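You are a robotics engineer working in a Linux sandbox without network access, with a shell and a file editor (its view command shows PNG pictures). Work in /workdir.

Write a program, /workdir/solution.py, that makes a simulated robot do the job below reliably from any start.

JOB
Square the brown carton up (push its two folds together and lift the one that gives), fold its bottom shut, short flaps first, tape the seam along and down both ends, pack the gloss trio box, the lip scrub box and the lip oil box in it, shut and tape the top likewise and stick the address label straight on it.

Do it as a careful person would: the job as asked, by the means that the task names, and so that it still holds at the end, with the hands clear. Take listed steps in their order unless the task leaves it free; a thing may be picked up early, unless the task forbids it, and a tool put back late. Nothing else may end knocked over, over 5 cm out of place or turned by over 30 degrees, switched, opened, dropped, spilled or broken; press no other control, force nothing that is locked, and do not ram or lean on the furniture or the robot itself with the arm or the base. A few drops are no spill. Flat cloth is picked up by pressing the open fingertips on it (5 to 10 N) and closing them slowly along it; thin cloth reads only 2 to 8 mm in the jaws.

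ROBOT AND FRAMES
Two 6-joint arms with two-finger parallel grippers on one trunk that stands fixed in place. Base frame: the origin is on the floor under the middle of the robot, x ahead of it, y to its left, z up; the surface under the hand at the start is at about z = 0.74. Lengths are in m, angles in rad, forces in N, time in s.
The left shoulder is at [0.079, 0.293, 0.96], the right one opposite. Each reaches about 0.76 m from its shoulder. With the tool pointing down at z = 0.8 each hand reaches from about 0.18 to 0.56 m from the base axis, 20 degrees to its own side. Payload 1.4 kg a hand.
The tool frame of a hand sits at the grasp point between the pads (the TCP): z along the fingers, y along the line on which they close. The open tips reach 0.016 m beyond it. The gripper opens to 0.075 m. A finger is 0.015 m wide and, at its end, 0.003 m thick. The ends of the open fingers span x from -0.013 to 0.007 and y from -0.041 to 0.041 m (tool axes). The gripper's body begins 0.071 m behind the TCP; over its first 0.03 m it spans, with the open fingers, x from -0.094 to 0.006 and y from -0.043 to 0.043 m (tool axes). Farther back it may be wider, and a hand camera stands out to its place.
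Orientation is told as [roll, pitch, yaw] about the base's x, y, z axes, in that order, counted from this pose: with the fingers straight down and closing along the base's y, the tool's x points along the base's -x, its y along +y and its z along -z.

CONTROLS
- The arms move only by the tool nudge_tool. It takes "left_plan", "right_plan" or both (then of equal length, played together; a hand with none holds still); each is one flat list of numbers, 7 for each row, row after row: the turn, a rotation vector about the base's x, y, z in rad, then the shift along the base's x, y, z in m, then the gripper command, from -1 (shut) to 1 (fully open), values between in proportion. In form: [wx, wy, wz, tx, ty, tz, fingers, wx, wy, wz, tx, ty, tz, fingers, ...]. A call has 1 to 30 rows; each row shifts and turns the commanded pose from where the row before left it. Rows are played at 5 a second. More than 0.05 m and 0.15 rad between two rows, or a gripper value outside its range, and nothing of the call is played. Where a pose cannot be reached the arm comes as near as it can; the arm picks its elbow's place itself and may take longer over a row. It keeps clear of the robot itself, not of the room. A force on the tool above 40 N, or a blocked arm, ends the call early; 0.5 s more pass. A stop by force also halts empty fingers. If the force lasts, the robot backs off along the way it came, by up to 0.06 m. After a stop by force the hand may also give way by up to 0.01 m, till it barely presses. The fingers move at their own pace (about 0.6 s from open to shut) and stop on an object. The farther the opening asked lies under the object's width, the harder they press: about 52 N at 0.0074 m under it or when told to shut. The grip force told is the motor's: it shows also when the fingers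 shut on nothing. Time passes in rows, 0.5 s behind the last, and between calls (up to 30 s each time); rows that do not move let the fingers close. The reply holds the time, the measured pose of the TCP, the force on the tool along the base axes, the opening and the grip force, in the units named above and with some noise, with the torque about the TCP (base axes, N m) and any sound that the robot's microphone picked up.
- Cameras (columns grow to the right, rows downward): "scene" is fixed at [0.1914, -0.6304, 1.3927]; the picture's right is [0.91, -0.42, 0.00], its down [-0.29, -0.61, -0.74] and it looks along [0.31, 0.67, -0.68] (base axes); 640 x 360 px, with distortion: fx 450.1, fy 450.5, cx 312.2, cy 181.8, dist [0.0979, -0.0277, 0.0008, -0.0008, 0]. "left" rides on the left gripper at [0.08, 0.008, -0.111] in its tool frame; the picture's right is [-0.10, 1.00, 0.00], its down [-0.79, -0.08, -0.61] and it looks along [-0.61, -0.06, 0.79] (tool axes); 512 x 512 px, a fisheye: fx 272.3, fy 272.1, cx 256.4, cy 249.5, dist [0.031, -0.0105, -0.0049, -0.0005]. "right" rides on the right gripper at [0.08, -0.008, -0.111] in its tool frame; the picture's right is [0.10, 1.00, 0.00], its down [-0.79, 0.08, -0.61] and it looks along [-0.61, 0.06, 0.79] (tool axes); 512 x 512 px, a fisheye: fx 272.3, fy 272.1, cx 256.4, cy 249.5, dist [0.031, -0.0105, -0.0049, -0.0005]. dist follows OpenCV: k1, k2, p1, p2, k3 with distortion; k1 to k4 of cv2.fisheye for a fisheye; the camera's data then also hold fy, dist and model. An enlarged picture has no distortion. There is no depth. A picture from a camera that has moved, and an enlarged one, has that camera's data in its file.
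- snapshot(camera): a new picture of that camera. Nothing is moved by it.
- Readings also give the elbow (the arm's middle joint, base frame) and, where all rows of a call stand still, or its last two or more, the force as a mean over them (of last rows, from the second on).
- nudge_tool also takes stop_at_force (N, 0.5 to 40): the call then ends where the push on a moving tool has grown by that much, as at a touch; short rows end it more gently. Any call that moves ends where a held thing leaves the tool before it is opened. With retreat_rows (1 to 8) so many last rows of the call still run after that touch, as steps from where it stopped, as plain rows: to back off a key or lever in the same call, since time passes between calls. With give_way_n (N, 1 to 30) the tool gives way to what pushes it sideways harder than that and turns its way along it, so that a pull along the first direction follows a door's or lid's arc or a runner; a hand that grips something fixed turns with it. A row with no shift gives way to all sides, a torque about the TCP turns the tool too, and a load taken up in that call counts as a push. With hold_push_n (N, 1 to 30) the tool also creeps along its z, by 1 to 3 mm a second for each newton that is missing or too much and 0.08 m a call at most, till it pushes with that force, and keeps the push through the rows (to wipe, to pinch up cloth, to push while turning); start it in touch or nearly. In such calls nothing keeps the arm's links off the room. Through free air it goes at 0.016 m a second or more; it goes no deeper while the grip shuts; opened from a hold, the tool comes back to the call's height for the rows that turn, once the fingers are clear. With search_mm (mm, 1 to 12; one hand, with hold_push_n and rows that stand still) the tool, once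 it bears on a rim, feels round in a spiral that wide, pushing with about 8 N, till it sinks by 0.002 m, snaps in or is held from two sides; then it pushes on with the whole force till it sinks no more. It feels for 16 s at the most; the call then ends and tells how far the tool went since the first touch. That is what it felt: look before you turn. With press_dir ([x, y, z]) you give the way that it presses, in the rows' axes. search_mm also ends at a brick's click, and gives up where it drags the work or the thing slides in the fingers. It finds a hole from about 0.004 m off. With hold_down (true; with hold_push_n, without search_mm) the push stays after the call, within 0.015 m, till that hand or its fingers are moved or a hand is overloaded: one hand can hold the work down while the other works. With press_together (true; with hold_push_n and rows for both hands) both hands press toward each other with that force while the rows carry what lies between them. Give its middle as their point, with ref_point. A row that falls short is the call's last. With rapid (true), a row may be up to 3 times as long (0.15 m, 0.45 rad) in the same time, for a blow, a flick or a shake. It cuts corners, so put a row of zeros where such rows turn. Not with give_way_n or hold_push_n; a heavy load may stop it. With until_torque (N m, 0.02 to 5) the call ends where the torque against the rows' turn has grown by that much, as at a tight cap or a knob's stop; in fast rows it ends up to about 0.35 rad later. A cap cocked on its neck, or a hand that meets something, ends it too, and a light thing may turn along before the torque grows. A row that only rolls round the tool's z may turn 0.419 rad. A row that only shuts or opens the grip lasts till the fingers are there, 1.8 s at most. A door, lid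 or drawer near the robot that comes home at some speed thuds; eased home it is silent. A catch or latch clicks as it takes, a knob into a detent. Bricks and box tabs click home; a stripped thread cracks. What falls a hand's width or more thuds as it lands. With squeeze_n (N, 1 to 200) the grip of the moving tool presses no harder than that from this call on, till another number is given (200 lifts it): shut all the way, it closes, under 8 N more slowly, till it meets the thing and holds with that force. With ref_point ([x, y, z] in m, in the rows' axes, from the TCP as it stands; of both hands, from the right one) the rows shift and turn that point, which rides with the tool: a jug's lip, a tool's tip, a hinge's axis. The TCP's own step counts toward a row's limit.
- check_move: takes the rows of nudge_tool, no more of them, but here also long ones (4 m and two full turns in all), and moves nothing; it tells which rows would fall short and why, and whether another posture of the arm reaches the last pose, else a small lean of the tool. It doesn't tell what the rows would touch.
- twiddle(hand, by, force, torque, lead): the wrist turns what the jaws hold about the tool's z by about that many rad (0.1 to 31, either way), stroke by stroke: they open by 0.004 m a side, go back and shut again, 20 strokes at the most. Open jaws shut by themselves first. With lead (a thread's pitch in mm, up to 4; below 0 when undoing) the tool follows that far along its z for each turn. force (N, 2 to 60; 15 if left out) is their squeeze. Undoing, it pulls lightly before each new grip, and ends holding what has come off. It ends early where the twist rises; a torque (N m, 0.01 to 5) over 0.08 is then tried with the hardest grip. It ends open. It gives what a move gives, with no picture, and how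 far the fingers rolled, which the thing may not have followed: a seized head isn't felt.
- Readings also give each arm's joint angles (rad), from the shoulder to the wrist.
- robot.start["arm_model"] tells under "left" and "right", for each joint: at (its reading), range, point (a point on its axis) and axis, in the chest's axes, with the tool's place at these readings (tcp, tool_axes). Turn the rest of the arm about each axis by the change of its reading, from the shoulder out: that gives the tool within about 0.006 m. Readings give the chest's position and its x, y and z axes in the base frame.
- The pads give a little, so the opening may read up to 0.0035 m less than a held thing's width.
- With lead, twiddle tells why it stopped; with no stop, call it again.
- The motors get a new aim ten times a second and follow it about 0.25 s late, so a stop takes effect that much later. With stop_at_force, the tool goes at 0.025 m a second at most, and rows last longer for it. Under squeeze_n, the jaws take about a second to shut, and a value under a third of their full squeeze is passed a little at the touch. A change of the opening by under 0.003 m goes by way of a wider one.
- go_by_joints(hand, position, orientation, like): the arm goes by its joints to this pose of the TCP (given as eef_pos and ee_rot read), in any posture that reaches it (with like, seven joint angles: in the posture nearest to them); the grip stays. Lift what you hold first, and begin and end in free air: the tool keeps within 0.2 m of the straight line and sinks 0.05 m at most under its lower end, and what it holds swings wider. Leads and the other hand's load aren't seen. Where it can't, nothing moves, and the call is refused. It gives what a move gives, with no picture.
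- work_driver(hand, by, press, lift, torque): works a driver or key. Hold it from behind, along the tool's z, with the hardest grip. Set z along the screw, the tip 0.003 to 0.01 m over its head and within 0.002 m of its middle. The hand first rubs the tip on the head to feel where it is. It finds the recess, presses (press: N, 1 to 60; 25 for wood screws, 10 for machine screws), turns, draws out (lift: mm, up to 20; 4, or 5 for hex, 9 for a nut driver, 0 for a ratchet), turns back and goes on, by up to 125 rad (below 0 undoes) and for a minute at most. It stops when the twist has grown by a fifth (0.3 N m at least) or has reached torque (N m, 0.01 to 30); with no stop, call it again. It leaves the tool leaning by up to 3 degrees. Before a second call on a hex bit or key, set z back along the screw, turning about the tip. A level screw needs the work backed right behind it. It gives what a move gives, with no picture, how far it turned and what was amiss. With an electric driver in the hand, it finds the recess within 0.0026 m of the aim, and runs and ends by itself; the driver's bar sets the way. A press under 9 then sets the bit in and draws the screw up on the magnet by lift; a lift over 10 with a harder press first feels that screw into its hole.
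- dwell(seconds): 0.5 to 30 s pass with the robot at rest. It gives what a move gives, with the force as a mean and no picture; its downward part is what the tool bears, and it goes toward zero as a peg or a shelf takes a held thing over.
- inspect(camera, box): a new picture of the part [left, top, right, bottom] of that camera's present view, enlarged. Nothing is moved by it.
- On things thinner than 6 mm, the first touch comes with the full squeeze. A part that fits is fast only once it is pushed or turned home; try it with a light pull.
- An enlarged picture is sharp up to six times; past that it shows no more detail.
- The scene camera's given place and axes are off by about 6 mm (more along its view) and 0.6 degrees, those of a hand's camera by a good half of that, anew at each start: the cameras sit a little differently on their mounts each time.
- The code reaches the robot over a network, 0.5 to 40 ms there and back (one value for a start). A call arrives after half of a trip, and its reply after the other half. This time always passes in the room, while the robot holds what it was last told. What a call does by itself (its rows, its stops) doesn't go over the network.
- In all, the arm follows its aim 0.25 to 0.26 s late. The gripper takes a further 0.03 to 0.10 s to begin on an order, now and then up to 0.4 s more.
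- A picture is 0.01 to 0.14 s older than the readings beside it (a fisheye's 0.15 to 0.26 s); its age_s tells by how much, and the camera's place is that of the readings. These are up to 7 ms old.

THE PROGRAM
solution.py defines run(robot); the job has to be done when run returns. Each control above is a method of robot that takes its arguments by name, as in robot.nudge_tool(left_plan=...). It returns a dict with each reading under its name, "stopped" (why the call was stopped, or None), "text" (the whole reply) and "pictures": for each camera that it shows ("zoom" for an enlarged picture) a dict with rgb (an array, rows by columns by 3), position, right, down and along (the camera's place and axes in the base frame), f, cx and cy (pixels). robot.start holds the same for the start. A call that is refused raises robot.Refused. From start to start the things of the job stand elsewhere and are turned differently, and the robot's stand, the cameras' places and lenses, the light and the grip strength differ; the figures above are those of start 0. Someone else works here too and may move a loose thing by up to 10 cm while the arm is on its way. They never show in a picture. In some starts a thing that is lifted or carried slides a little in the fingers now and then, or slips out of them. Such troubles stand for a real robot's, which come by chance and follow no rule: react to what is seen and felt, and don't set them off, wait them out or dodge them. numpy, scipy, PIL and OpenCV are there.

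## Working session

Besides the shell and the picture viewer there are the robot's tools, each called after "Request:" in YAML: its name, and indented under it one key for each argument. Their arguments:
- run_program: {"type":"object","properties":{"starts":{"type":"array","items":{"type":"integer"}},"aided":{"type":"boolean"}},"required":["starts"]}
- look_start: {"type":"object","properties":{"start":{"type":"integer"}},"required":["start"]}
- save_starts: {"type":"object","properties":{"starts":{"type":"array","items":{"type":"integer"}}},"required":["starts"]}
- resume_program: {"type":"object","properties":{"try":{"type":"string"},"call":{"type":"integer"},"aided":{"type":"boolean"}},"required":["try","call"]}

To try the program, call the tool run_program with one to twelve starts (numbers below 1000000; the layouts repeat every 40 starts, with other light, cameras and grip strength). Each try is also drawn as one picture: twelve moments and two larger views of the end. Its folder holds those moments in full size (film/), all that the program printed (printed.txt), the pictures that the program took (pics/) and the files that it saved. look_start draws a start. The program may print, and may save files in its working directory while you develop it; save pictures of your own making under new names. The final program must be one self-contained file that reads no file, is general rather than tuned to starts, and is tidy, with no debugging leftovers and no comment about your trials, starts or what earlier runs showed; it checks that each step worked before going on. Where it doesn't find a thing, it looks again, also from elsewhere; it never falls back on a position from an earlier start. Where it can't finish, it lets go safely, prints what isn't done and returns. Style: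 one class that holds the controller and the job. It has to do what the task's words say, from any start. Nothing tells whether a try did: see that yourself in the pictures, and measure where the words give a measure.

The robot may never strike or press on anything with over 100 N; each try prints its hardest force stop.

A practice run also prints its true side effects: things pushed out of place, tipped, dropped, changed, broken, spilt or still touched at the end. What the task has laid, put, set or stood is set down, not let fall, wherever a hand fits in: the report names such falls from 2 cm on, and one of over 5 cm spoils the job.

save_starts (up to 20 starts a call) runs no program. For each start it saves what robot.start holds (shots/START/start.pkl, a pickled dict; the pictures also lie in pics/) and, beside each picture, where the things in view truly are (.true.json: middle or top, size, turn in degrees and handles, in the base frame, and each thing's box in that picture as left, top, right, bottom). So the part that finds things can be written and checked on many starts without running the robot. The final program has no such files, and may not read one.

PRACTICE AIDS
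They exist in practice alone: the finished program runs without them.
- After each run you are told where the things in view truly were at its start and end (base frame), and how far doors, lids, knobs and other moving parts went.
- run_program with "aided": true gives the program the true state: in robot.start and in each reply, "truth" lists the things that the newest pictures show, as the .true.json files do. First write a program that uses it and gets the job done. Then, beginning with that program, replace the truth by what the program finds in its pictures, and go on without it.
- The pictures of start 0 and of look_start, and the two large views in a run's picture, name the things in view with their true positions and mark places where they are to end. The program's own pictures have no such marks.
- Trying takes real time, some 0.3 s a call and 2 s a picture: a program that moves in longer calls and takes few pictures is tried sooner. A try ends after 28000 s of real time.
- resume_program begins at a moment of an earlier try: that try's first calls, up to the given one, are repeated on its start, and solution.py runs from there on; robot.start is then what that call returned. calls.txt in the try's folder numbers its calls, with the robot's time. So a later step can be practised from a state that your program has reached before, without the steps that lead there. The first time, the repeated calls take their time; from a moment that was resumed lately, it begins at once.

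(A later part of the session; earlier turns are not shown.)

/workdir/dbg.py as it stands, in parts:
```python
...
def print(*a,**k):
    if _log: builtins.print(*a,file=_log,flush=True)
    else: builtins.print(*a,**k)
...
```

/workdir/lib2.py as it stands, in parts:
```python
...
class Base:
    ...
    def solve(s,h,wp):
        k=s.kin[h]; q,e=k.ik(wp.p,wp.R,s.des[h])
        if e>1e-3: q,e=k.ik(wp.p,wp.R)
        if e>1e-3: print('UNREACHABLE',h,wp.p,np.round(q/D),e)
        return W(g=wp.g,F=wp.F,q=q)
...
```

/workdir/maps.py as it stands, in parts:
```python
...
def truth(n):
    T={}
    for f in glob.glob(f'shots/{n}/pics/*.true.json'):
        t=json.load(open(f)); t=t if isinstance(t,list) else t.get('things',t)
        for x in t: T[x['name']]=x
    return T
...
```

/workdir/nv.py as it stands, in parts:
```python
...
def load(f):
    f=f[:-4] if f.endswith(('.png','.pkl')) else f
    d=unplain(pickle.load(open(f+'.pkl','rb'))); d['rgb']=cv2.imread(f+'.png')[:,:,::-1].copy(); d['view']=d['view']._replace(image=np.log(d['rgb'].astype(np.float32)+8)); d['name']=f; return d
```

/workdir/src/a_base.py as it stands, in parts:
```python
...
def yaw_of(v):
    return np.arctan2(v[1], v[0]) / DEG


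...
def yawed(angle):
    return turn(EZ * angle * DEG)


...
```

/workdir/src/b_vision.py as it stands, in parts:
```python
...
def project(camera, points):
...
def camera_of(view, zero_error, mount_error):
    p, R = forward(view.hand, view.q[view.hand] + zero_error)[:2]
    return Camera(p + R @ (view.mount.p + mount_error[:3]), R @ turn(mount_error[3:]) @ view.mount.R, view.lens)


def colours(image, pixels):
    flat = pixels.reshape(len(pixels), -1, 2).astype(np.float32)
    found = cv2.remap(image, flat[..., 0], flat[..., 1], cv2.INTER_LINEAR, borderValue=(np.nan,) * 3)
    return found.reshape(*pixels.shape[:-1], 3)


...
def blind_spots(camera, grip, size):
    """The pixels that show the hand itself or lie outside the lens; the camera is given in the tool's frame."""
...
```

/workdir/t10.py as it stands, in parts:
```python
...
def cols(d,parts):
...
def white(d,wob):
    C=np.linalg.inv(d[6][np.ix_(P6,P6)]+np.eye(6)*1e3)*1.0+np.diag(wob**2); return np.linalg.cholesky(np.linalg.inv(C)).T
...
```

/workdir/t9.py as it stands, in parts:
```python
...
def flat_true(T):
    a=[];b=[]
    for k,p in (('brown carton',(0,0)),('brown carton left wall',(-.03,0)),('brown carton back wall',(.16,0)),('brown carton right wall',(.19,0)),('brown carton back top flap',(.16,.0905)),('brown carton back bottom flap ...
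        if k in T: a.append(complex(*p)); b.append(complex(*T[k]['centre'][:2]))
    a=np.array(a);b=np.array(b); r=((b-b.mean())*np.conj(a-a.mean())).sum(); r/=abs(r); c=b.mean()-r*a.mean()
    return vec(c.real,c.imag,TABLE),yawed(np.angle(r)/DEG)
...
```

```bash
cd /workdir; cat nv.py; echo -----; cat t9.py; echo -----; cat t10.py; echo -----; cat t7.py; echo ----; cat fake.py; echo ----; cat mont.py; ls runs/043_start1 | head -70; ls start0 shots/3 shots/3/pics
```

```text
"""dev helpers on the new sources"""
import sys,os,glob,pickle,json,re
exec(compile(''.join(open('/workdir/src/'+f).read() for f in sorted(os.listdir('/workdir/src')) if f[0] in 'abcdez' and f.endswith('.py')),'ALL','exec'))
from mont import mont
def load(f):
    f=f[:-4] if f.endswith(('.png','.pkl')) else f
    d=unplain(pickle.load(open(f+'.pkl','rb'))); d['rgb']=cv2.imread(f+'.png')[:,:,::-1].copy(); d['view']=d['view']._replace(image=np.log(d['rgb'].astype(np.float32)+8)); d['name']=f; return d
-----
from nv import *
SIG=vec(2.5*DEG,2.5*DEG,2.5*DEG,.007,.007,.007)
def nudge(cam,x,about): R=turn(x[:3]); return cam._replace(p=about+R@(cam.p-about)+x[3:6],R=R@cam.R)
def camfit(d,c,R):
    v=d['view']; h=v.hand; cam=camera_of(v,np.zeros(6),np.zeros(6)); p=forward(h,v.q[h])[0]
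    img=v.image.copy(); img[blind_spots(Camera(v.mount.p,v.mount.R,v.lens),v.grip[h],(512,512))]=np.nan
    E=placed(flat_edges((cam.p-c)@R),c,R); model=lambda x:(nudge(cam,x*SIG,p),E,())
    f=fit_edges(img,model,6,44,np.random.default_rng(0),arm_balls(OTHER[h],v.q[OTHER[h]],1))
    im=d['rgb'][:,:,::-1].copy()
    for q in project(model(f.x)[0],E.points): cv2.circle(im,tuple(np.round(q*16).astype(int)),14,(0,255,0),-1,cv2.LINE_AA,4)
    return f,im
def flat_true(T):
    a=[];b=[]
    for k,p in (('brown carton',(0,0)),('brown carton left wall',(-.03,0)),('brown carton back wall',(.16,0)),('brown carton right wall',(.19,0)),('brown carton back top flap',(.16,.0905)),('brown carton back bottom flap',(.16,-.0905)),('brown carton front top flap',(0,.0905)),('brown carton front bottom flap',(0,-.0905)),('brown carton left top flap',(-.03,.087)),('brown carton left bottom flap',(-.03,-.087)),('brown carton right top flap',(.19,.087)),('brown carton right bottom flap',(.19,-.087))):
        if k in T: a.append(complex(*p)); b.append(complex(*T[k]['centre'][:2]))
    a=np.array(a);b=np.array(b); r=((b-b.mean())*np.conj(a-a.mean())).sum(); r/=abs(r); c=b.mean()-r*a.mean()
    return vec(c.real,c.imag,TABLE),yawed(np.angle(r)/DEG)
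if __name__=='__main__':
  out=[]; t0=time.time()
  for n in (1,3,16,21,29,33,39,6,27):
    fs=sorted(glob.glob(f'runs/043_start{n}/0*.pkl')); c,R=flat_true(load(fs[-1])['truth']); ims=[]; line=''
    for f in fs:
        d=load(f); F,im=camfit(d,c,R); h=d['view'].hand; line+=f' {h[0]}{F.support:.2f}/{F.share:.1f}'
        if F.information is not None: out.append((n,h,d['view'].q[h],F.x*SIG,F.support,F.share,F.information/np.outer(SIG,SIG),d['side'],f))
        ims.append(im[:340])
    print(n,line)
    if n==16: mont(ims[-12:],'v/m.png',4)
  pickle.dump(out,open('v/cal2.pkl','wb')); print(time.time()-t0,len(out))
-----
from nv import *
data=[d for d in pickle.load(open('v/cal2.pkl','rb')) if d[5]>.65 and d[0] not in (6,27)]
def gtau(h,q):
    p,R,P,Z=forward(h,q)
    M=[(1,(P[1]+P[2])/2,1.3),(2,(P[2]+P[3])/2,1.0),(3,(P[3]+P[4])/2,.45),(4,P[4]+R[:,2]*.02,.4),(5,p+R@vec(-.035,0,-.08),.6)]
    return np.array([sum(np.cross(c-P[j],-EZ*9.81*m)@Z[j] for k,c,m in M if k>=j) for j in range(6)])
def cols(d,parts):
    h,q=d[1],d[2]; J=jacobian(h,q); p,R,P,Z=forward(h,q); o=[]; s=[]
    if 'q' in parts: o.append(J); s+=[1.5*DEG]*6
    if 'm' in parts:
        c=R@LENS; o.append(np.block([[R,np.cross(R.T,-c).T],[0*R,R]])); s+=[.0025]*3+[.35*DEG]*3
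    if 'b' in parts:
        o.append(np.block([[np.eye(3),np.cross(np.eye(3),p-ROOT[h]).T],[np.zeros((3,3)),np.eye(3)]])); s+=[.002]*3+[.4*DEG]*3
    if 'g' in parts: o.append(J*gtau(h,q)/vec(10,10,5,1,1,1)); s+=[.7*DEG]*6
    if 's' in parts: o.append(J*np.tanh(gtau(h,q)/.05)); s+=[.4*DEG]*6
    if 'd' in parts: o.append(J*d[7]); s+=[.4*DEG]*6
    if 'k' in parts: o.append(J*(q-vec(0,.3,1.5,1,1.57,0))); s+=[.01]*6
    if 'c' in parts: o+= [J*np.cos(q),J*np.sin(q)]; s+=[.5*DEG]*12
    return np.hstack(o),np.array(s)
P6=[3,4,5,0,1,2]
def white(d,wob):
    C=np.linalg.inv(d[6][np.ix_(P6,P6)]+np.eye(6)*1e3)*1.0+np.diag(wob**2); return np.linalg.cholesky(np.linalg.inv(C)).T
wob=vec(.0012,.0012,.0012,.25*DEG,.25*DEG,.25*DEG)
if __name__=='__main__':
  print('fit sd',np.median([np.sqrt(np.diag(np.linalg.inv(d[6]))) for d in data],0)/vec(DEG,DEG,DEG,.001,.001,.001))
  for parts in sys.argv[1:]:
    E=[]; X_=[]
    for run in sorted({d[0] for d in data}):
        for h in HANDS:
            L=[d for d in data if d[0]==run and d[1]==h]; W=[white(d,wob) for d in L]; s=cols(L[0],parts)[1]
            X=np.array([cols(d,parts)[0]*s for d in L]); Y=np.array([d[3][P6] for d in L]); XW=np.array([w@x for w,x in zip(W,X)]); YW=np.array([w@y for w,y in zip(W,Y)])
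            def sol(i): M=XW[i].reshape(-1,len(s)); return np.linalg.solve(M.T@M+np.eye(len(s)),M.T@YW[i].ravel())
            n=len(L); E+=[Y[i]-X[i]@sol(np.arange(n)!=i) for i in range(n)]; X_.append(sol(np.ones(n,bool))*s)
    E=np.array(E); print(parts,'loo mad mm',np.round(np.median(np.abs(E[:,:3]),0)*1480,1),'deg',np.round(np.median(np.abs(E[:,3:]),0)*1.48/DEG,2),'rms',np.round(E[:,:3].std(0)*1e3,1))
    if len(parts)>2: print('    mean',np.round(np.mean(X_,0)[12:]/DEG,2),'sd',np.round(np.std(X_,0)[12:]/DEG,2))
    else: print(np.round(np.std(X_,0)/np.r_[[DEG]*6,[.001]*3,[DEG]*3][:len(s)],2),np.round(np.mean(X_,0)/np.r_[[DEG]*6,[.001]*3,[DEG]*3][:len(s)],2))
-----
from nv import *
ims=[]
X,Y=np.meshgrid(np.arange(1.0,-.25,-.003),np.arange(.85,-.95,-.003),indexing='ij'); P=np.stack([X,Y,0*X+.745],-1)
for n in (1,3,6,9,13,15,16,21,27,29,33,39):
    acc=np.zeros(P.shape); W=np.zeros(X.shape)
    for f in sorted(glob.glob(f'runs/043_start{n}/0*.pkl'))[:10]:
        d=load(f); v=d['view']; cam=camera_of(v,np.zeros(6),np.zeros(6)); px=project(cam,P); c=colours(d['rgb'].astype(np.float32),px)
        ok=np.isfinite(c[...,0])&(length(px-vec(256,250))<285)&((px[...,1]<205)|((np.abs(px[...,0]-256)>185)&(px[...,1]<380)))
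        w=ok*(-unit(P-cam.p)[...,2])**8; m=w>W; acc[m]=c[m]; W[m]=w[m]
    im=np.ascontiguousarray(acc[...,::-1].astype(np.uint8))
    for x in np.arange(0,1,.2): im[int((1-x)/.003),::5]=(255,255,0)
    for y in np.arange(-.8,.81,.2): im[::5,int((.85-y)/.003)]=(255,255,0) if abs(y)>.01 else (0,0,255)
    cv2.putText(im,str(n),(5,25),0,1,(0,255,0),2); ims.append(im)
mont(ims,'v/m.png',3)
----
import numpy as np
from scipy.spatial.transform import Rotation as Rot
R0=np.diag([-1.,1,-1])
class Fake:
    class Refused(Exception): pass
    def __init__(s,st): s.start=st; s.st=dict(st); s.st.update(text='',stopped=None); s.n=0
    def nudge_tool(s,left_plan=None,right_plan=None,**k):
        s.st=dict(s.st); s.n+=1
        for h,pl in (('left',left_plan),('right',right_plan)):
            if pl is None: continue
            rows=np.reshape(pl,(-1,7)); assert len(rows)<=30 and np.linalg.norm(rows[:,:3],axis=1).max()<=.15 and np.linalg.norm(rows[:,3:6],axis=1).max()<=.05 and np.abs(rows[:,6]).max()<=1
            p=np.array(s.st[h+'_eef_pos']); R=Rot.from_euler('xyz',s.st[h+'_ee_rot']).as_matrix()@R0
            for r in rows: R=Rot.from_rotvec(r[:3]).as_matrix()@R; p=p+r[3:6]
            s.st[h+'_eef_pos']=list(p); s.st[h+'_ee_rot']=list(Rot.from_matrix(R@R0).as_euler('xyz')); s.st[h+'_grip_width']=max((rows[-1,6]+1)*.0375,0)
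        s.st['time_s']+=len(rows)*.2+.5
        return s.st
    def dwell(s,seconds): s.st=dict(s.st); s.st['time_s']+=seconds; return s.st
    def snapshot(s,camera): return s.st
    def inspect(s,camera,box): return s.st
----
import sys, cv2, numpy as np
def mont(files,out,cols=3,h=None,label=True):
    ims=[cv2.imread(f) if isinstance(f,str) else f for f in files]
    if h: ims=[cv2.resize(i,(int(i.shape[1]*h/i.shape[0]),h),interpolation=cv2.INTER_AREA) for i in ims]
    H=max(i.shape[0] for i in ims); W=max(i.shape[1] for i in ims)
    rows=(len(ims)+cols-1)//cols
    o=np.zeros((rows*H,cols*W,3),np.uint8)
    for k,i in enumerate(ims):
        i=i.copy()
        if label and isinstance(files[k],str): cv2.putText(i,files[k].split('/')[-1][:-4],(4,16),0,0.5,(0,255,0),1)
        o[k//cols*H:k//cols*H+i.shape[0],k%cols*W:k%cols*W+i.shape[1]]=i
    cv2.imwrite(out,o)
if __name__=='__main__':
    mont(sys.argv[4:],sys.argv[1],int(sys.argv[2]),int(sys.argv[3]) or None)
001_l.pkl
001_l.png
002_r.pkl
002_r.png
003_l.pkl
003_l.png
004_l.pkl
004_l.png
005_l.pkl
005_l.png
006_l.pkl
006_l.png
007_r.pkl
007_r.png
008_r.pkl
008_r.png
009_r.pkl
009_r.png
010_r.pkl
010_r.png
011_r.pkl
011_r.png
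012_r.pkl
012_r.png
013_r.pkl
013_r.png
014_r.pkl
014_r.png
015_r.pkl
015_r.png
016_r.pkl
016_r.png
017_l.pkl
017_l.png
018_l.pkl
018_l.png
019_l.pkl
019_l.png
020_l.pkl
020_l.png
021_l.pkl
021_l.png
022_l.pkl
022_l.png
calls.txt
film
film.png
log.txt
pics
printed.txt
solution.py
truth.pkl
shots/3:
pics
start.pkl

shots/3/pics:
000_left.json
000_left.png
000_left.true.json
000_right.json
000_right.png
000_right.true.json
000_scene.json
000_scene.png
000_scene.true.json

start0:
pics
```

View /workdir/start0/pics/000_scene.png

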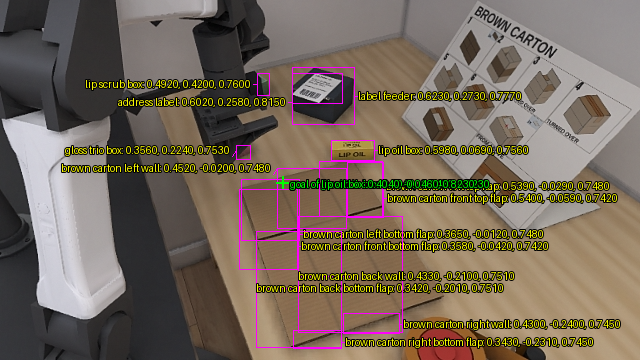

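```bash
cd /workdir; cat > t11.py <<'E'
from nv import *
from t9 import flat_true
L={}
for n in range(40):
    T={}
    for f in glob.glob(f'shots/{n}/pics/*.true.json'):
        j=json.load(open(f)); j=j if isinstance(j,list) else j.get('things',j)
        for t in j: T[t['name']]=t
    L[n]=T
pickle.dump(L,open('v/layouts.pkl','wb'))
for n,T in L.items():
    o=f'{n:2d} '
    try: c,R=flat_true(T); o+=f'C{I(c[:2]*100)},{yaw_of(R[:,0]):.0f} '
    except Exception as e: o+='C? '
    for k,s in (('label feeder','F'),('gloss trio box','g'),('lip scrub box','s'),('lip oil box','o'),('red tape gun','T'),('carton leaflet','L')):
        t=T.get(k); o+=f"{s}{I(np.array(t['centre'][:2])*100)},{t.get('yaw',0):.0f} " if t else s+'? '
    print(o)
st=pickle.load(open('shots/3/start.pkl','rb')); print(st['pictures']['scene'].keys())
print([I(np.array(pickle.load(open(f'shots/{n}/start.pkl','rb'))['pictures']['scene']['position'])*100) for n in range(0,40,4)])
E
python3 t11.py; python3 t7.py
```

```text
 0 C45,-5,-96 F62,27,-55 g36,22,102 s49,42,102 o60,7,-23 T? L? 
 1 C48,-19,-53 F66,9,-99 g48,9,-19 s49,25,-56 o54,36,-99 T? L? 
 2 C46,-18,-111 F56,22,-78 g50,8,-14 s27,4,-80 o38,8,-100 T? L? 
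 3 C43,-19,-63 F51,10,-94 g30,0,30 s51,22,118 o20,15,-105 T? L? 
 4 C47,-9,-60 F? g40,26,95 s52,16,168 o62,8,-116 T? L? 
 5 C46,-14,-98 F? g42,5,-35 s27,2,167 o44,18,49 T43,-48,5 L? 
 6 C40,-25,-152 F64,-15,-131 g49,-2,-98 s53,16,-117 o68,2,-44 T? L? 
 7 C44,-11,-62 F62,17,-86 g34,23,-166 s36,12,21 o48,13,138 T? L? 
 8 C41,-22,-119 F57,13,-79 g46,33,-105 s43,4,-53 o26,14,90 T? L? 
 9 C40,-19,-106 F65,-14,-135 g39,4,-165 s71,6,-84 o54,11,-148 T? L55,-55,-134 
10 C39,-7,-89 F? g30,17,-110 s57,40,128 o41,19,-104 T? L? 
11 C47,-25,-119 F? g37,-1,-43 s39,26,33 o55,2,43 T? L? 
12 C46,-13,-125 F56,8,-78 g25,-2,-151 s38,29,49 o53,29,59 T? L? 
13 C34,-8,-121 F51,16,-117 g22,16,165 s46,37,-174 o31,34,140 T? L? 
14 C52,-20,-121 F? g38,4,27 s48,26,103 o36,24,-40 T? L? 
15 C32,-10,-110 F51,14,-96 g36,10,31 s44,31,-126 o27,23,-141 T? L? 
16 C55,-14,-114 F72,12,-106 g44,26,22 s51,17,-63 o70,36,-158 T? L? 
17 C53,-18,-109 F? g45,13,-91 s62,22,-46 o46,26,-45 T? L? 
18 C49,-16,-79 F66,15,-78 g37,6,1 s35,16,87 o61,29,-161 T? L? 
19 C42,-14,-84 F61,9,-91 g32,21,23 s55,32,13 o59,20,9 T? L? 
20 C41,-14,-65 F60,18,-73 g30,12,-69 s43,28,23 o41,7,-133 T? L? 
21 C52,-16,-126 F? g66,30,100 s36,-6,128 o41,12,-134 T? L? 
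22 C47,-3,-103 F67,22,-94 g31,20,74 s45,29,32 o48,20,-178 T? L? 
23 C46,-17,-90 F? g32,10,-172 s46,30,115 o48,6,-54 T? L? 
24 C46,-19,-95 F? g42,13,166 s49,33,48 o58,5,-178 T? L? 
25 C56,-16,-109 F66,20,-99 g35,19,-108 s51,31,-149 o49,9,-104 T? L? 
26 C43,-12,-101 F60,16,-103 g34,25,96 s48,36,-58 o32,12,109 T? L? 
27 C44,-23,-83 F? g43,26,-59 s45,11,165 o36,-1,24 T? L? 
28 C49,-14,-78 F62,12,-105 g35,1,-84 s49,10,-94 o38,15,118 T? L? 
29 C52,-14,-93 F56,22,-85 g34,13,-101 s46,39,86 o34,34,109 T? L? 
30 C42,-19,-62 F? g41,2,-67 s44,24,128 o53,22,-94 T? L? 
31 C41,-17,-83 F? g48,26,107 s40,5,87 o30,11,90 T? L? 
32 C43,-18,-88 F62,14,-108 g36,21,-72 s32,4,121 o49,1,-89 T? L? 
33 C53,-16,-69 F67,18,-90 g42,5,123 s36,17,-118 o48,18,-77 T? L? 
34 C45,-5,-90 F60,21,-90 g38,19,161 s64,6,134 o59,35,-52 T? L? 
35 C44,-18,-115 F62,8,-91 g40,4,85 s59,32,-100 o44,15,-177 T? L? 
36 C51,-14,-116 F? g44,11,-12 s35,-1,179 o42,23,138 T? L? 
37 C41,-12,-71 F? g38,11,-13 s56,33,49 o51,12,50 T? L? 
38 C49,-15,-118 F? g45,6,6 s32,11,83 o38,22,120 T? L? 
39 C48,-17,-99 F61,8,-119 g34,21,30 s29,-5,-68 o60,21,-154 T? L? 
dict_keys(['position', 'right', 'down', 'along', 'f', 'cx', 'cy', 'fy', 'dist', 'model', 'age_s', 'rgb'])
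['19,-63,139', '50,-71,147', '25,-74,154', '4,-57,148', '53,-77,140', '37,-79,137', '19,-77,140', '11,-58,148', '9,-62,150', '22,-97,169']
```

View /workdir/v/m.png

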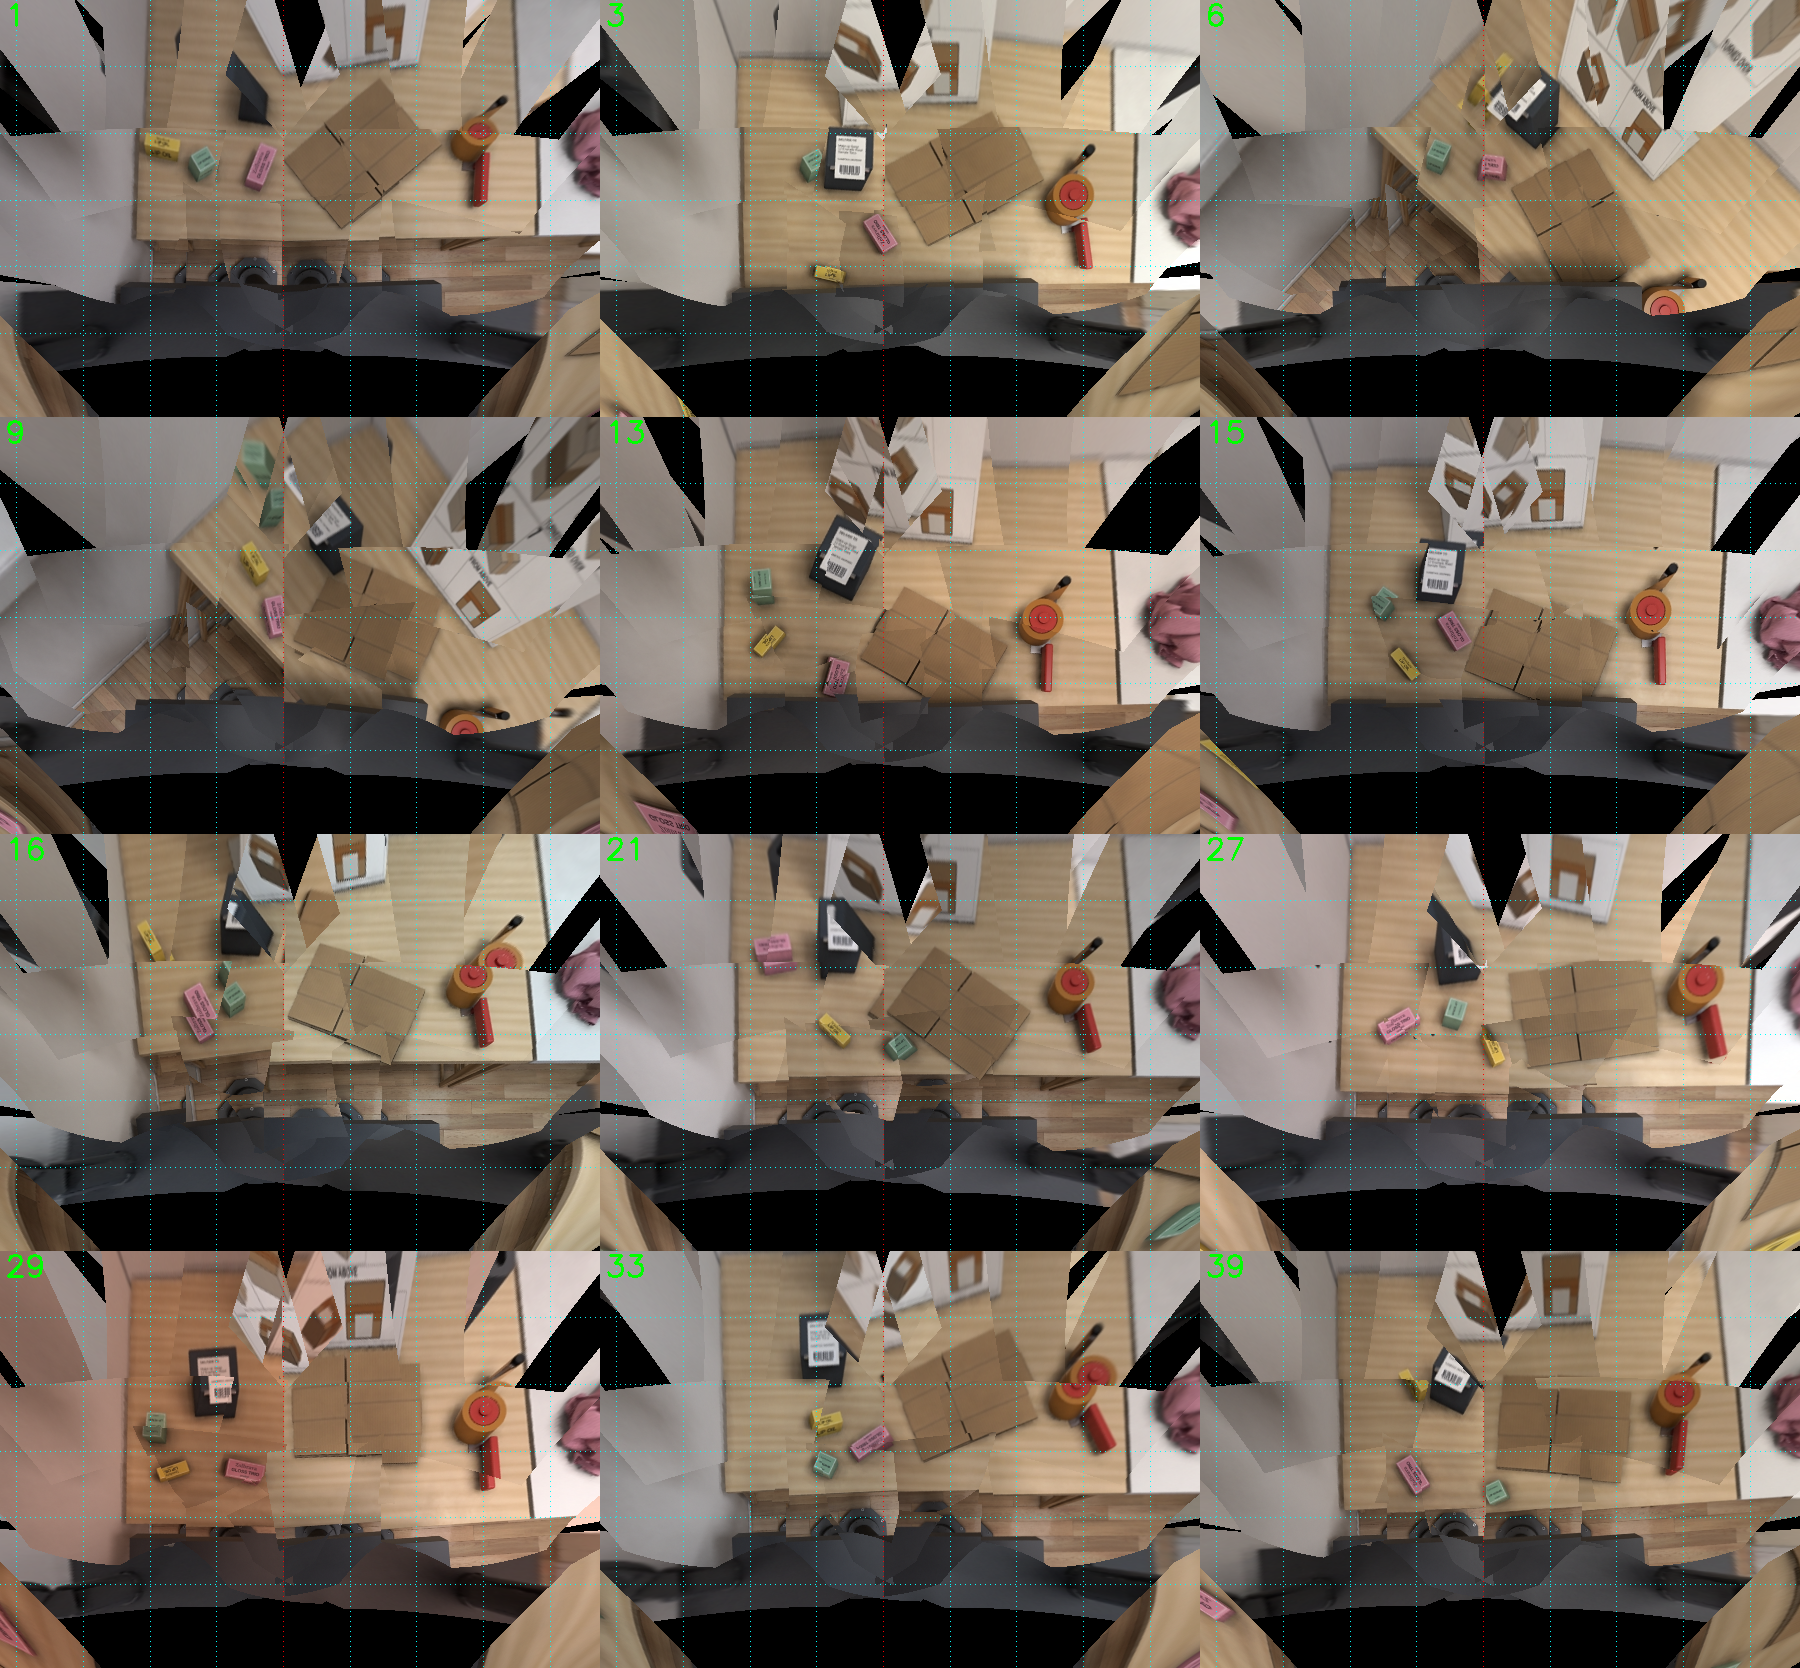

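```bash
cd /workdir; cat > t12.py <<'E'
from nv import *
from t9 import flat_true
import t10
data=pickle.load(open('v/cal2.pkl','rb'))
def calib(run,h):
    L=[d for d in data if d[0]==run and d[1]==h and d[5]>.65]; W=[t10.white(d,t10.wob) for d in L]; s=t10.cols(L[0],'qm')[1]
    M=np.vstack([w@(t10.cols(d,'qm')[0]*s) for w,d in zip(W,L)]); Y=np.concatenate([w@d[3][t10.P6] for w,d in zip(W,L)])
    return np.linalg.solve(M.T@M+np.eye(12),M.T@Y)*s
S={}
for n in (1,3,16,21,29,33,39):
    fs=sorted(glob.glob(f'runs/043_start{n}/0*.pkl')); T=load(fs[-1])['truth']; c,R=flat_true(T); E={h:calib(n,h) for h in HANDS}
    for f in fs:
        d=load(f); v=d['view']; h=v.hand; cam=camera_of(v,E[h][:6],E[h][6:]); img=v.image.copy(); img[blind_spots(Camera(v.mount.p,v.mount.R,v.lens),v.grip[h],(512,512))]=np.nan
        g=np.random.default_rng(0).uniform(-1,1,(200,3))
        def top(t,k=.7): return vec(*t['centre'])+(g*vec(k,k,0)+EZ)*vec(*t['size'])/2@yawed(t['yaw']).T
        P={'wood':c+(vec(.08,0,0)+np.c_[np.sign(g[:,0])*(.22+.01*g[:,2]),g[:,1]*.13,0*g[:,0]])@R.T,'carton':c+(vec(.08,0,.01)+g*vec(.17,.11,0))@R.T}
        for k in ('gloss trio box','lip scrub box','lip oil box','address label'):
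            if k in T: P[k]=top(T[k])
        t=T.get('label feeder')
        if t: P['feeder']=top(t,.95)[np.abs(g[:,0])>.8]
        t=T.get('red tape gun')
        if t:
            o,G=vec(*t['centre']),yawed(t['yaw']); a=g[:,0]*180
            P['roll']=o+(vec(.036,.009,.024)+np.c_[cos(a),sin(a),0*a]*.046)@G.T; P['hub']=o+(vec(.036,.009,.027)+np.c_[cos(a),sin(a),0*a]*.025)@G.T; P['handle']=o+(vec(-.09,-.017,.012)+g*vec(.04,.004,0))@G.T
        P['wall']=vec(.55,.6,.8)+g*vec(.15,0,.05); P['white']=vec(.6,-.82,.74)+g*vec(.2,.02,0)
        for k,p in P.items():
            x=colours(img,project(cam,p)); x=x[np.isfinite(x[:,0])]
            if len(x)>len(p)*.6: S.setdefault((n,h),{}).setdefault(k,[]).append(np.median(np.c_[x.mean(1),x[:,0]-x[:,1],x[:,1]-x[:,2]],0))
K={}
for key,s in S.items():
    w=np.median(s['wood'],0); print(key,I(w*100),'sd',I(np.std(s['wood'],0)*100),end=' | ')
    for k in s:
        if k!='wood': K.setdefault(k,[]).append(np.median(s[k],0)-w)
for k,x in K.items(): print('\n',k,len(x),I(np.mean(x,0)*100),'min',I(np.min(x,0)*100),'max',I(np.max(x,0)*100),end='')
print(); print([ (k,T[k]) for k in ('carton leaflet','label feeder','address label') if k in T])
E
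python3 t12.py
```

```text
(1, 'left') 503,15,19 sd 9,1,1 | (1, 'right') 497,14,20 sd 4,0,0 | (3, 'left') 522,14,25 sd 9,1,1 | (3, 'right') 509,14,26 sd 5,0,0 | (16, 'left') 501,15,25 sd 4,0,1 | (16, 'right') 510,8,18 sd 5,0,0 | (21, 'left') 517,13,18 sd 4,0,0 | (21, 'right') 495,14,20 sd 7,0,1 | (29, 'left') 493,33,30 sd 7,0,1 | (29, 'right') 512,18,21 sd 5,0,0 | (33, 'left') 502,12,20 sd 6,0,1 | (33, 'right') 499,16,23 sd 5,0,0 | (39, 'left') 497,16,24 sd 4,1,1 | (39, 'right') 492,16,25 sd 7,0,0 | 
 carton 14 -30,7,7 min -38,6,6 max -18,7,8
 gloss trio box 14 -15,23,-34 min -29,21,-35 max -8,25,-31
 lip scrub box 14 -17,-33,-8 min -38,-36,-14 max -4,-21,-7
 lip oil box 14 -22,0,35 min -39,-1,15 max -3,1,47
 address label 14 20,-13,-22 min 14,-13,-23 max 29,-12,-20
 feeder 14 -69,-14,-23 min -90,-20,-30 max -17,-4,-8
 handle 14 -47,67,-12 min -90,30,-19 max -6,81,-5
 wall 10 -20,-6,-13 min -84,-10,-20 max 1,-1,-6
 roll 14 -32,23,30 min -46,21,18 max -18,28,38
 hub 14 -46,72,-13 min -58,58,-16 max -35,81,-8
 white 14 32,-12,-20 min 25,-13,-21 max 43,-12,-18
[('label feeder', {'name': 'label feeder', 'centre': [0.612, 0.075, 0.777], 'size': [0.12, 0.118, 0.075], 'yaw': -119.0, 'tilt': 0, 'foot_top_z': [0.74, 0.815]}), ('address label', {'name': 'address label', 'centre': [0.589, 0.088, 0.815], 'size': [0.076, 0.114, 0.0], 'yaw': -119.0, 'tilt': 0, 'foot_top_z': [0.814, 0.816]})]
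```

```bash
cd /workdir; python3 mont.py v/m.png 4 400 runs/043_start29/00[3-9]_?.png runs/043_start29/010_r.png runs/043_start9/00[3-9]_?.png runs/043_start9/010_r.png
```

```text
(no output)
```

View /workdir/v/m.png

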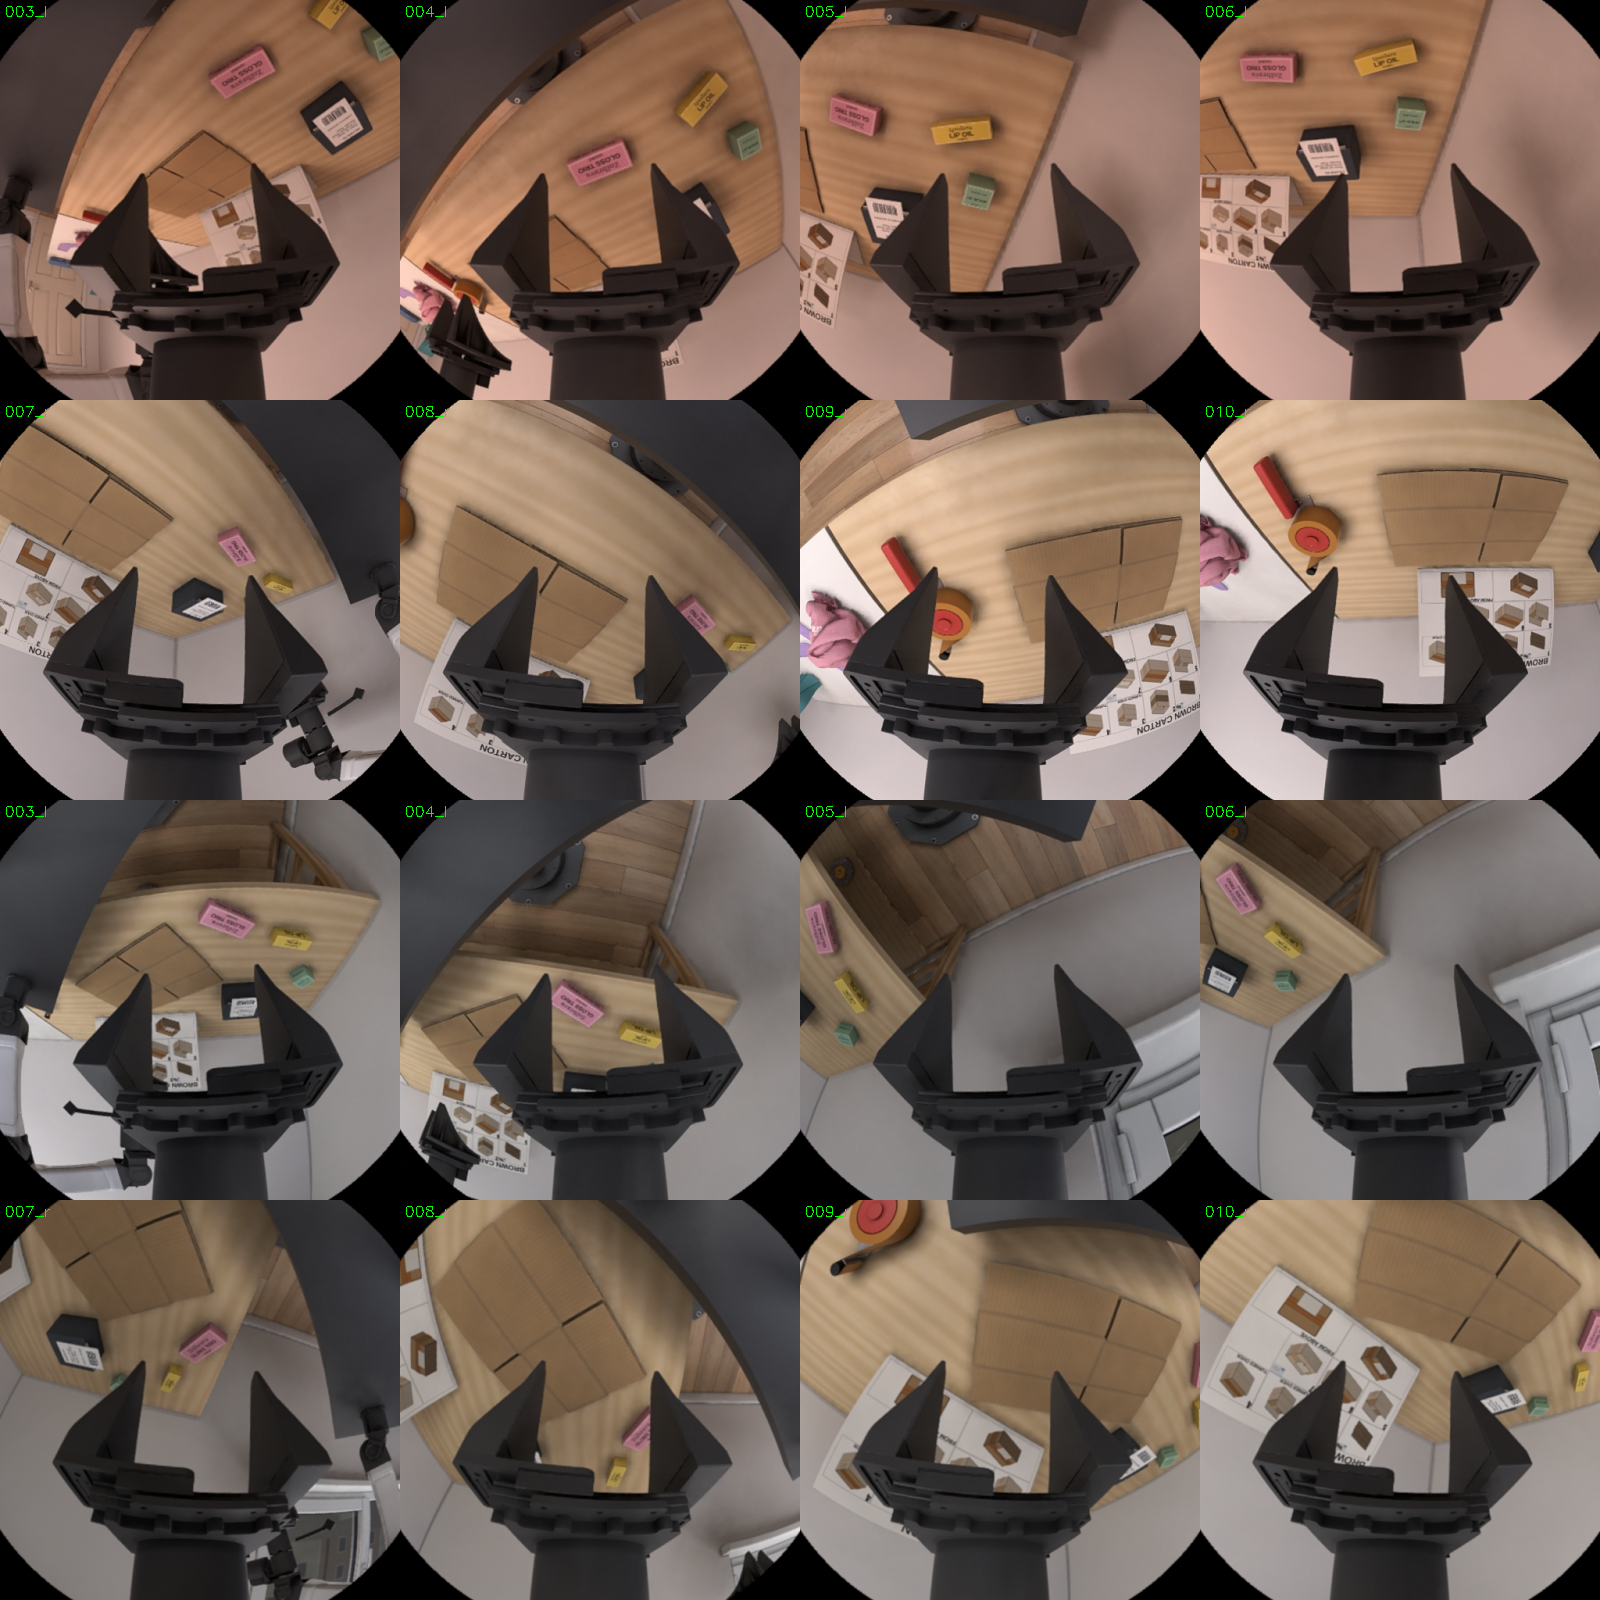

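```bash
cd /workdir; for r in 029 031 034 038 039 041; do echo $r; ls runs/${r}_*/ | tr '\n' ' '; ls runs/${r}_*/pics | grep png | tr '\n' ' '; echo; done 2>/dev/null | cut -c1-900; python3 - <<'E'
import pickle
for n in (3,9,29):
    try:
        T=pickle.load(open(f'/workdir/runs/043_start{n}/truth.pkl','rb'))
        print(n,[(k,{a:b for a,b in T[k].items() if a not in('name','box')}) for k in T if 'brown' not in k and 'box' not in k])
    except Exception as e: print(e)
E
```

```text
029
01_right.pkl 01_right.png 02_v0.pkl 02_v0.png 03_z0.pkl 03_z0.png 04_v1.pkl 04_v1.png 05_z1.pkl 05_z1.png 06_v3.pkl 06_v3.png 07_z3.pkl 07_z3.png 08_v6.pkl 08_v6.png 09_z6.pkl 09_z6.png calls.txt film film.png log.txt pics printed.txt solution.py states.pkl 000_left.png 000_right.png 000_scene.png 002_right.png 006_right.png 007_zoom.png 012_right.png 013_zoom.png 018_right.png 019_zoom.png 024_right.png 025_zoom.png 
031
calls.txt film film.png log.txt printed.txt solution.py states3.pkl 
034
01_right.pkl 01_right.png 02_right.pkl 02_right.png 03_right.pkl 03_right.png 04_right.pkl 04_right.png 05_left.pkl 05_left.png 06_scene.pkl 06_scene.png calls.txt end.pkl film film.png jl.txt log.txt pics printed.txt solution.py start.pkl states3.pkl 096_right.png 099_right.png 103_right.png 108_right.png 109_left.png 110_scene.png 
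038
01_a.pkl 01_a.png 02_b.pkl 02_b.png 03_c.pkl 03_c.png 04_d.pkl 04_d.png 05_end.pkl 05_end.png 06_endz.pkl 06_endz.png calls.txt end.pkl film film.png jl.txt log.txt pics printed.txt solution.py start.pkl states3.pkl 141_left.png 152_zoom.png 158_zoom.png 163_zoom.png 170_zoom.png 177_left.png 178_zoom.png 
039
01_right.pkl 01_right.png 02_right.pkl 02_right.png 03_scene.pkl 03_scene.png 04_scene.pkl 04_scene.png 05_scene.pkl 05_scene.png 06_scene.pkl 06_scene.png calls.txt end.pkl film film.png jl.txt log.txt pics printed.txt solution.py start.pkl states3.pkl 179_zoom.png 186_right.png 189_right.png 199_scene.png 203_scene.png 211_scene.png 215_scene.png 
041
01_right.pkl 01_right.png 02_right.pkl 02_right.png 03_x.pkl 03_x.png 04_left.pkl 04_left.png 05_left.pkl 05_left.png 06_in.pkl 06_in.png 07_inz.pkl 07_inz.png 08_shutz.pkl 08_shutz.png 09_up20z.pkl 09_up20z.png 10_up50z.pkl 10_up50z.png 11_up90z.pkl 11_up90z.png 12_up140z.pkl 12_up140z.png 13_left.pkl 13_left.png calls.txt end.pkl film film.png jl.txt log.txt pics printed.txt solution.py start.pkl states3.pkl 180_zoom.png 187_right.png 190_right.png 194_right.png 198_zoom.png 200_zoom.png 201_right.png 202_zoom.png 204_zoom.png 207_zoom.png 209_zoom.png 211_zoom.png 213_zoom.png 214_zoom.png 
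3 [('address label', {'centre': [0.486, 0.099, 0.815], 'size': [0.076, 0.114, 0.0], 'yaw': -94.0, 'tilt': 0, 'foot_top_z': [0.814, 0.816]}), ('label feeder', {'centre': [0.512, 0.097, 0.777], 'size': [0.12, 0.118, 0.075], 'yaw': -94.0, 'tilt': 0, 'foot_top_z': [0.74, 0.815]}), ('red tape gun', {'centre': [0.333, -0.558, 0.769], 'size': [0.307, 0.125, 0.058], 'yaw': 9.0, 'tilt': 0, 'foot_top_z': [0.74, 0.798], 'handles': [[0.243, -0.59, 0.769]]})]
[Errno 2] No such file or directory: '/workdir/runs/043_start9/truth.pkl'
29 [('address label', {'centre': [0.534, 0.217, 0.815], 'size': [0.076, 0.114, 0.0], 'yaw': -85.0, 'tilt': 0, 'foot_top_z': [0.814, 0.816]}), ('label feeder', {'centre': [0.56, 0.219, 0.777], 'size': [0.12, 0.118, 0.075], 'yaw': -85.0, 'tilt': 0, 'foot_top_z': [0.74, 0.815]}), ('red tape gun', {'centre': [0.427, -0.565, 0.769], 'size': [0.307, 0.125, 0.058], 'yaw': -1.0, 'tilt': 0, 'foot_top_z': [0.74, 0.798], 'handles': [[0.333, -0.581, 0.769]]}), ('carton leaflet', {'centre': [0.775, -0.156, 0.873], 'size': [0.42, 0.193, 0.265], 'yaw': -95.0, 'tilt': 0, 'foot_top_z': [0.74, 1.005]})]
```

```bash
cd /workdir; python3 mont.py v/m.png 4 450 runs/029_*/0[3579]_z*.png runs/034_*/0[1245]_*.png runs/041_*/0[3457]_*.png
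```

```text
(no output)
```

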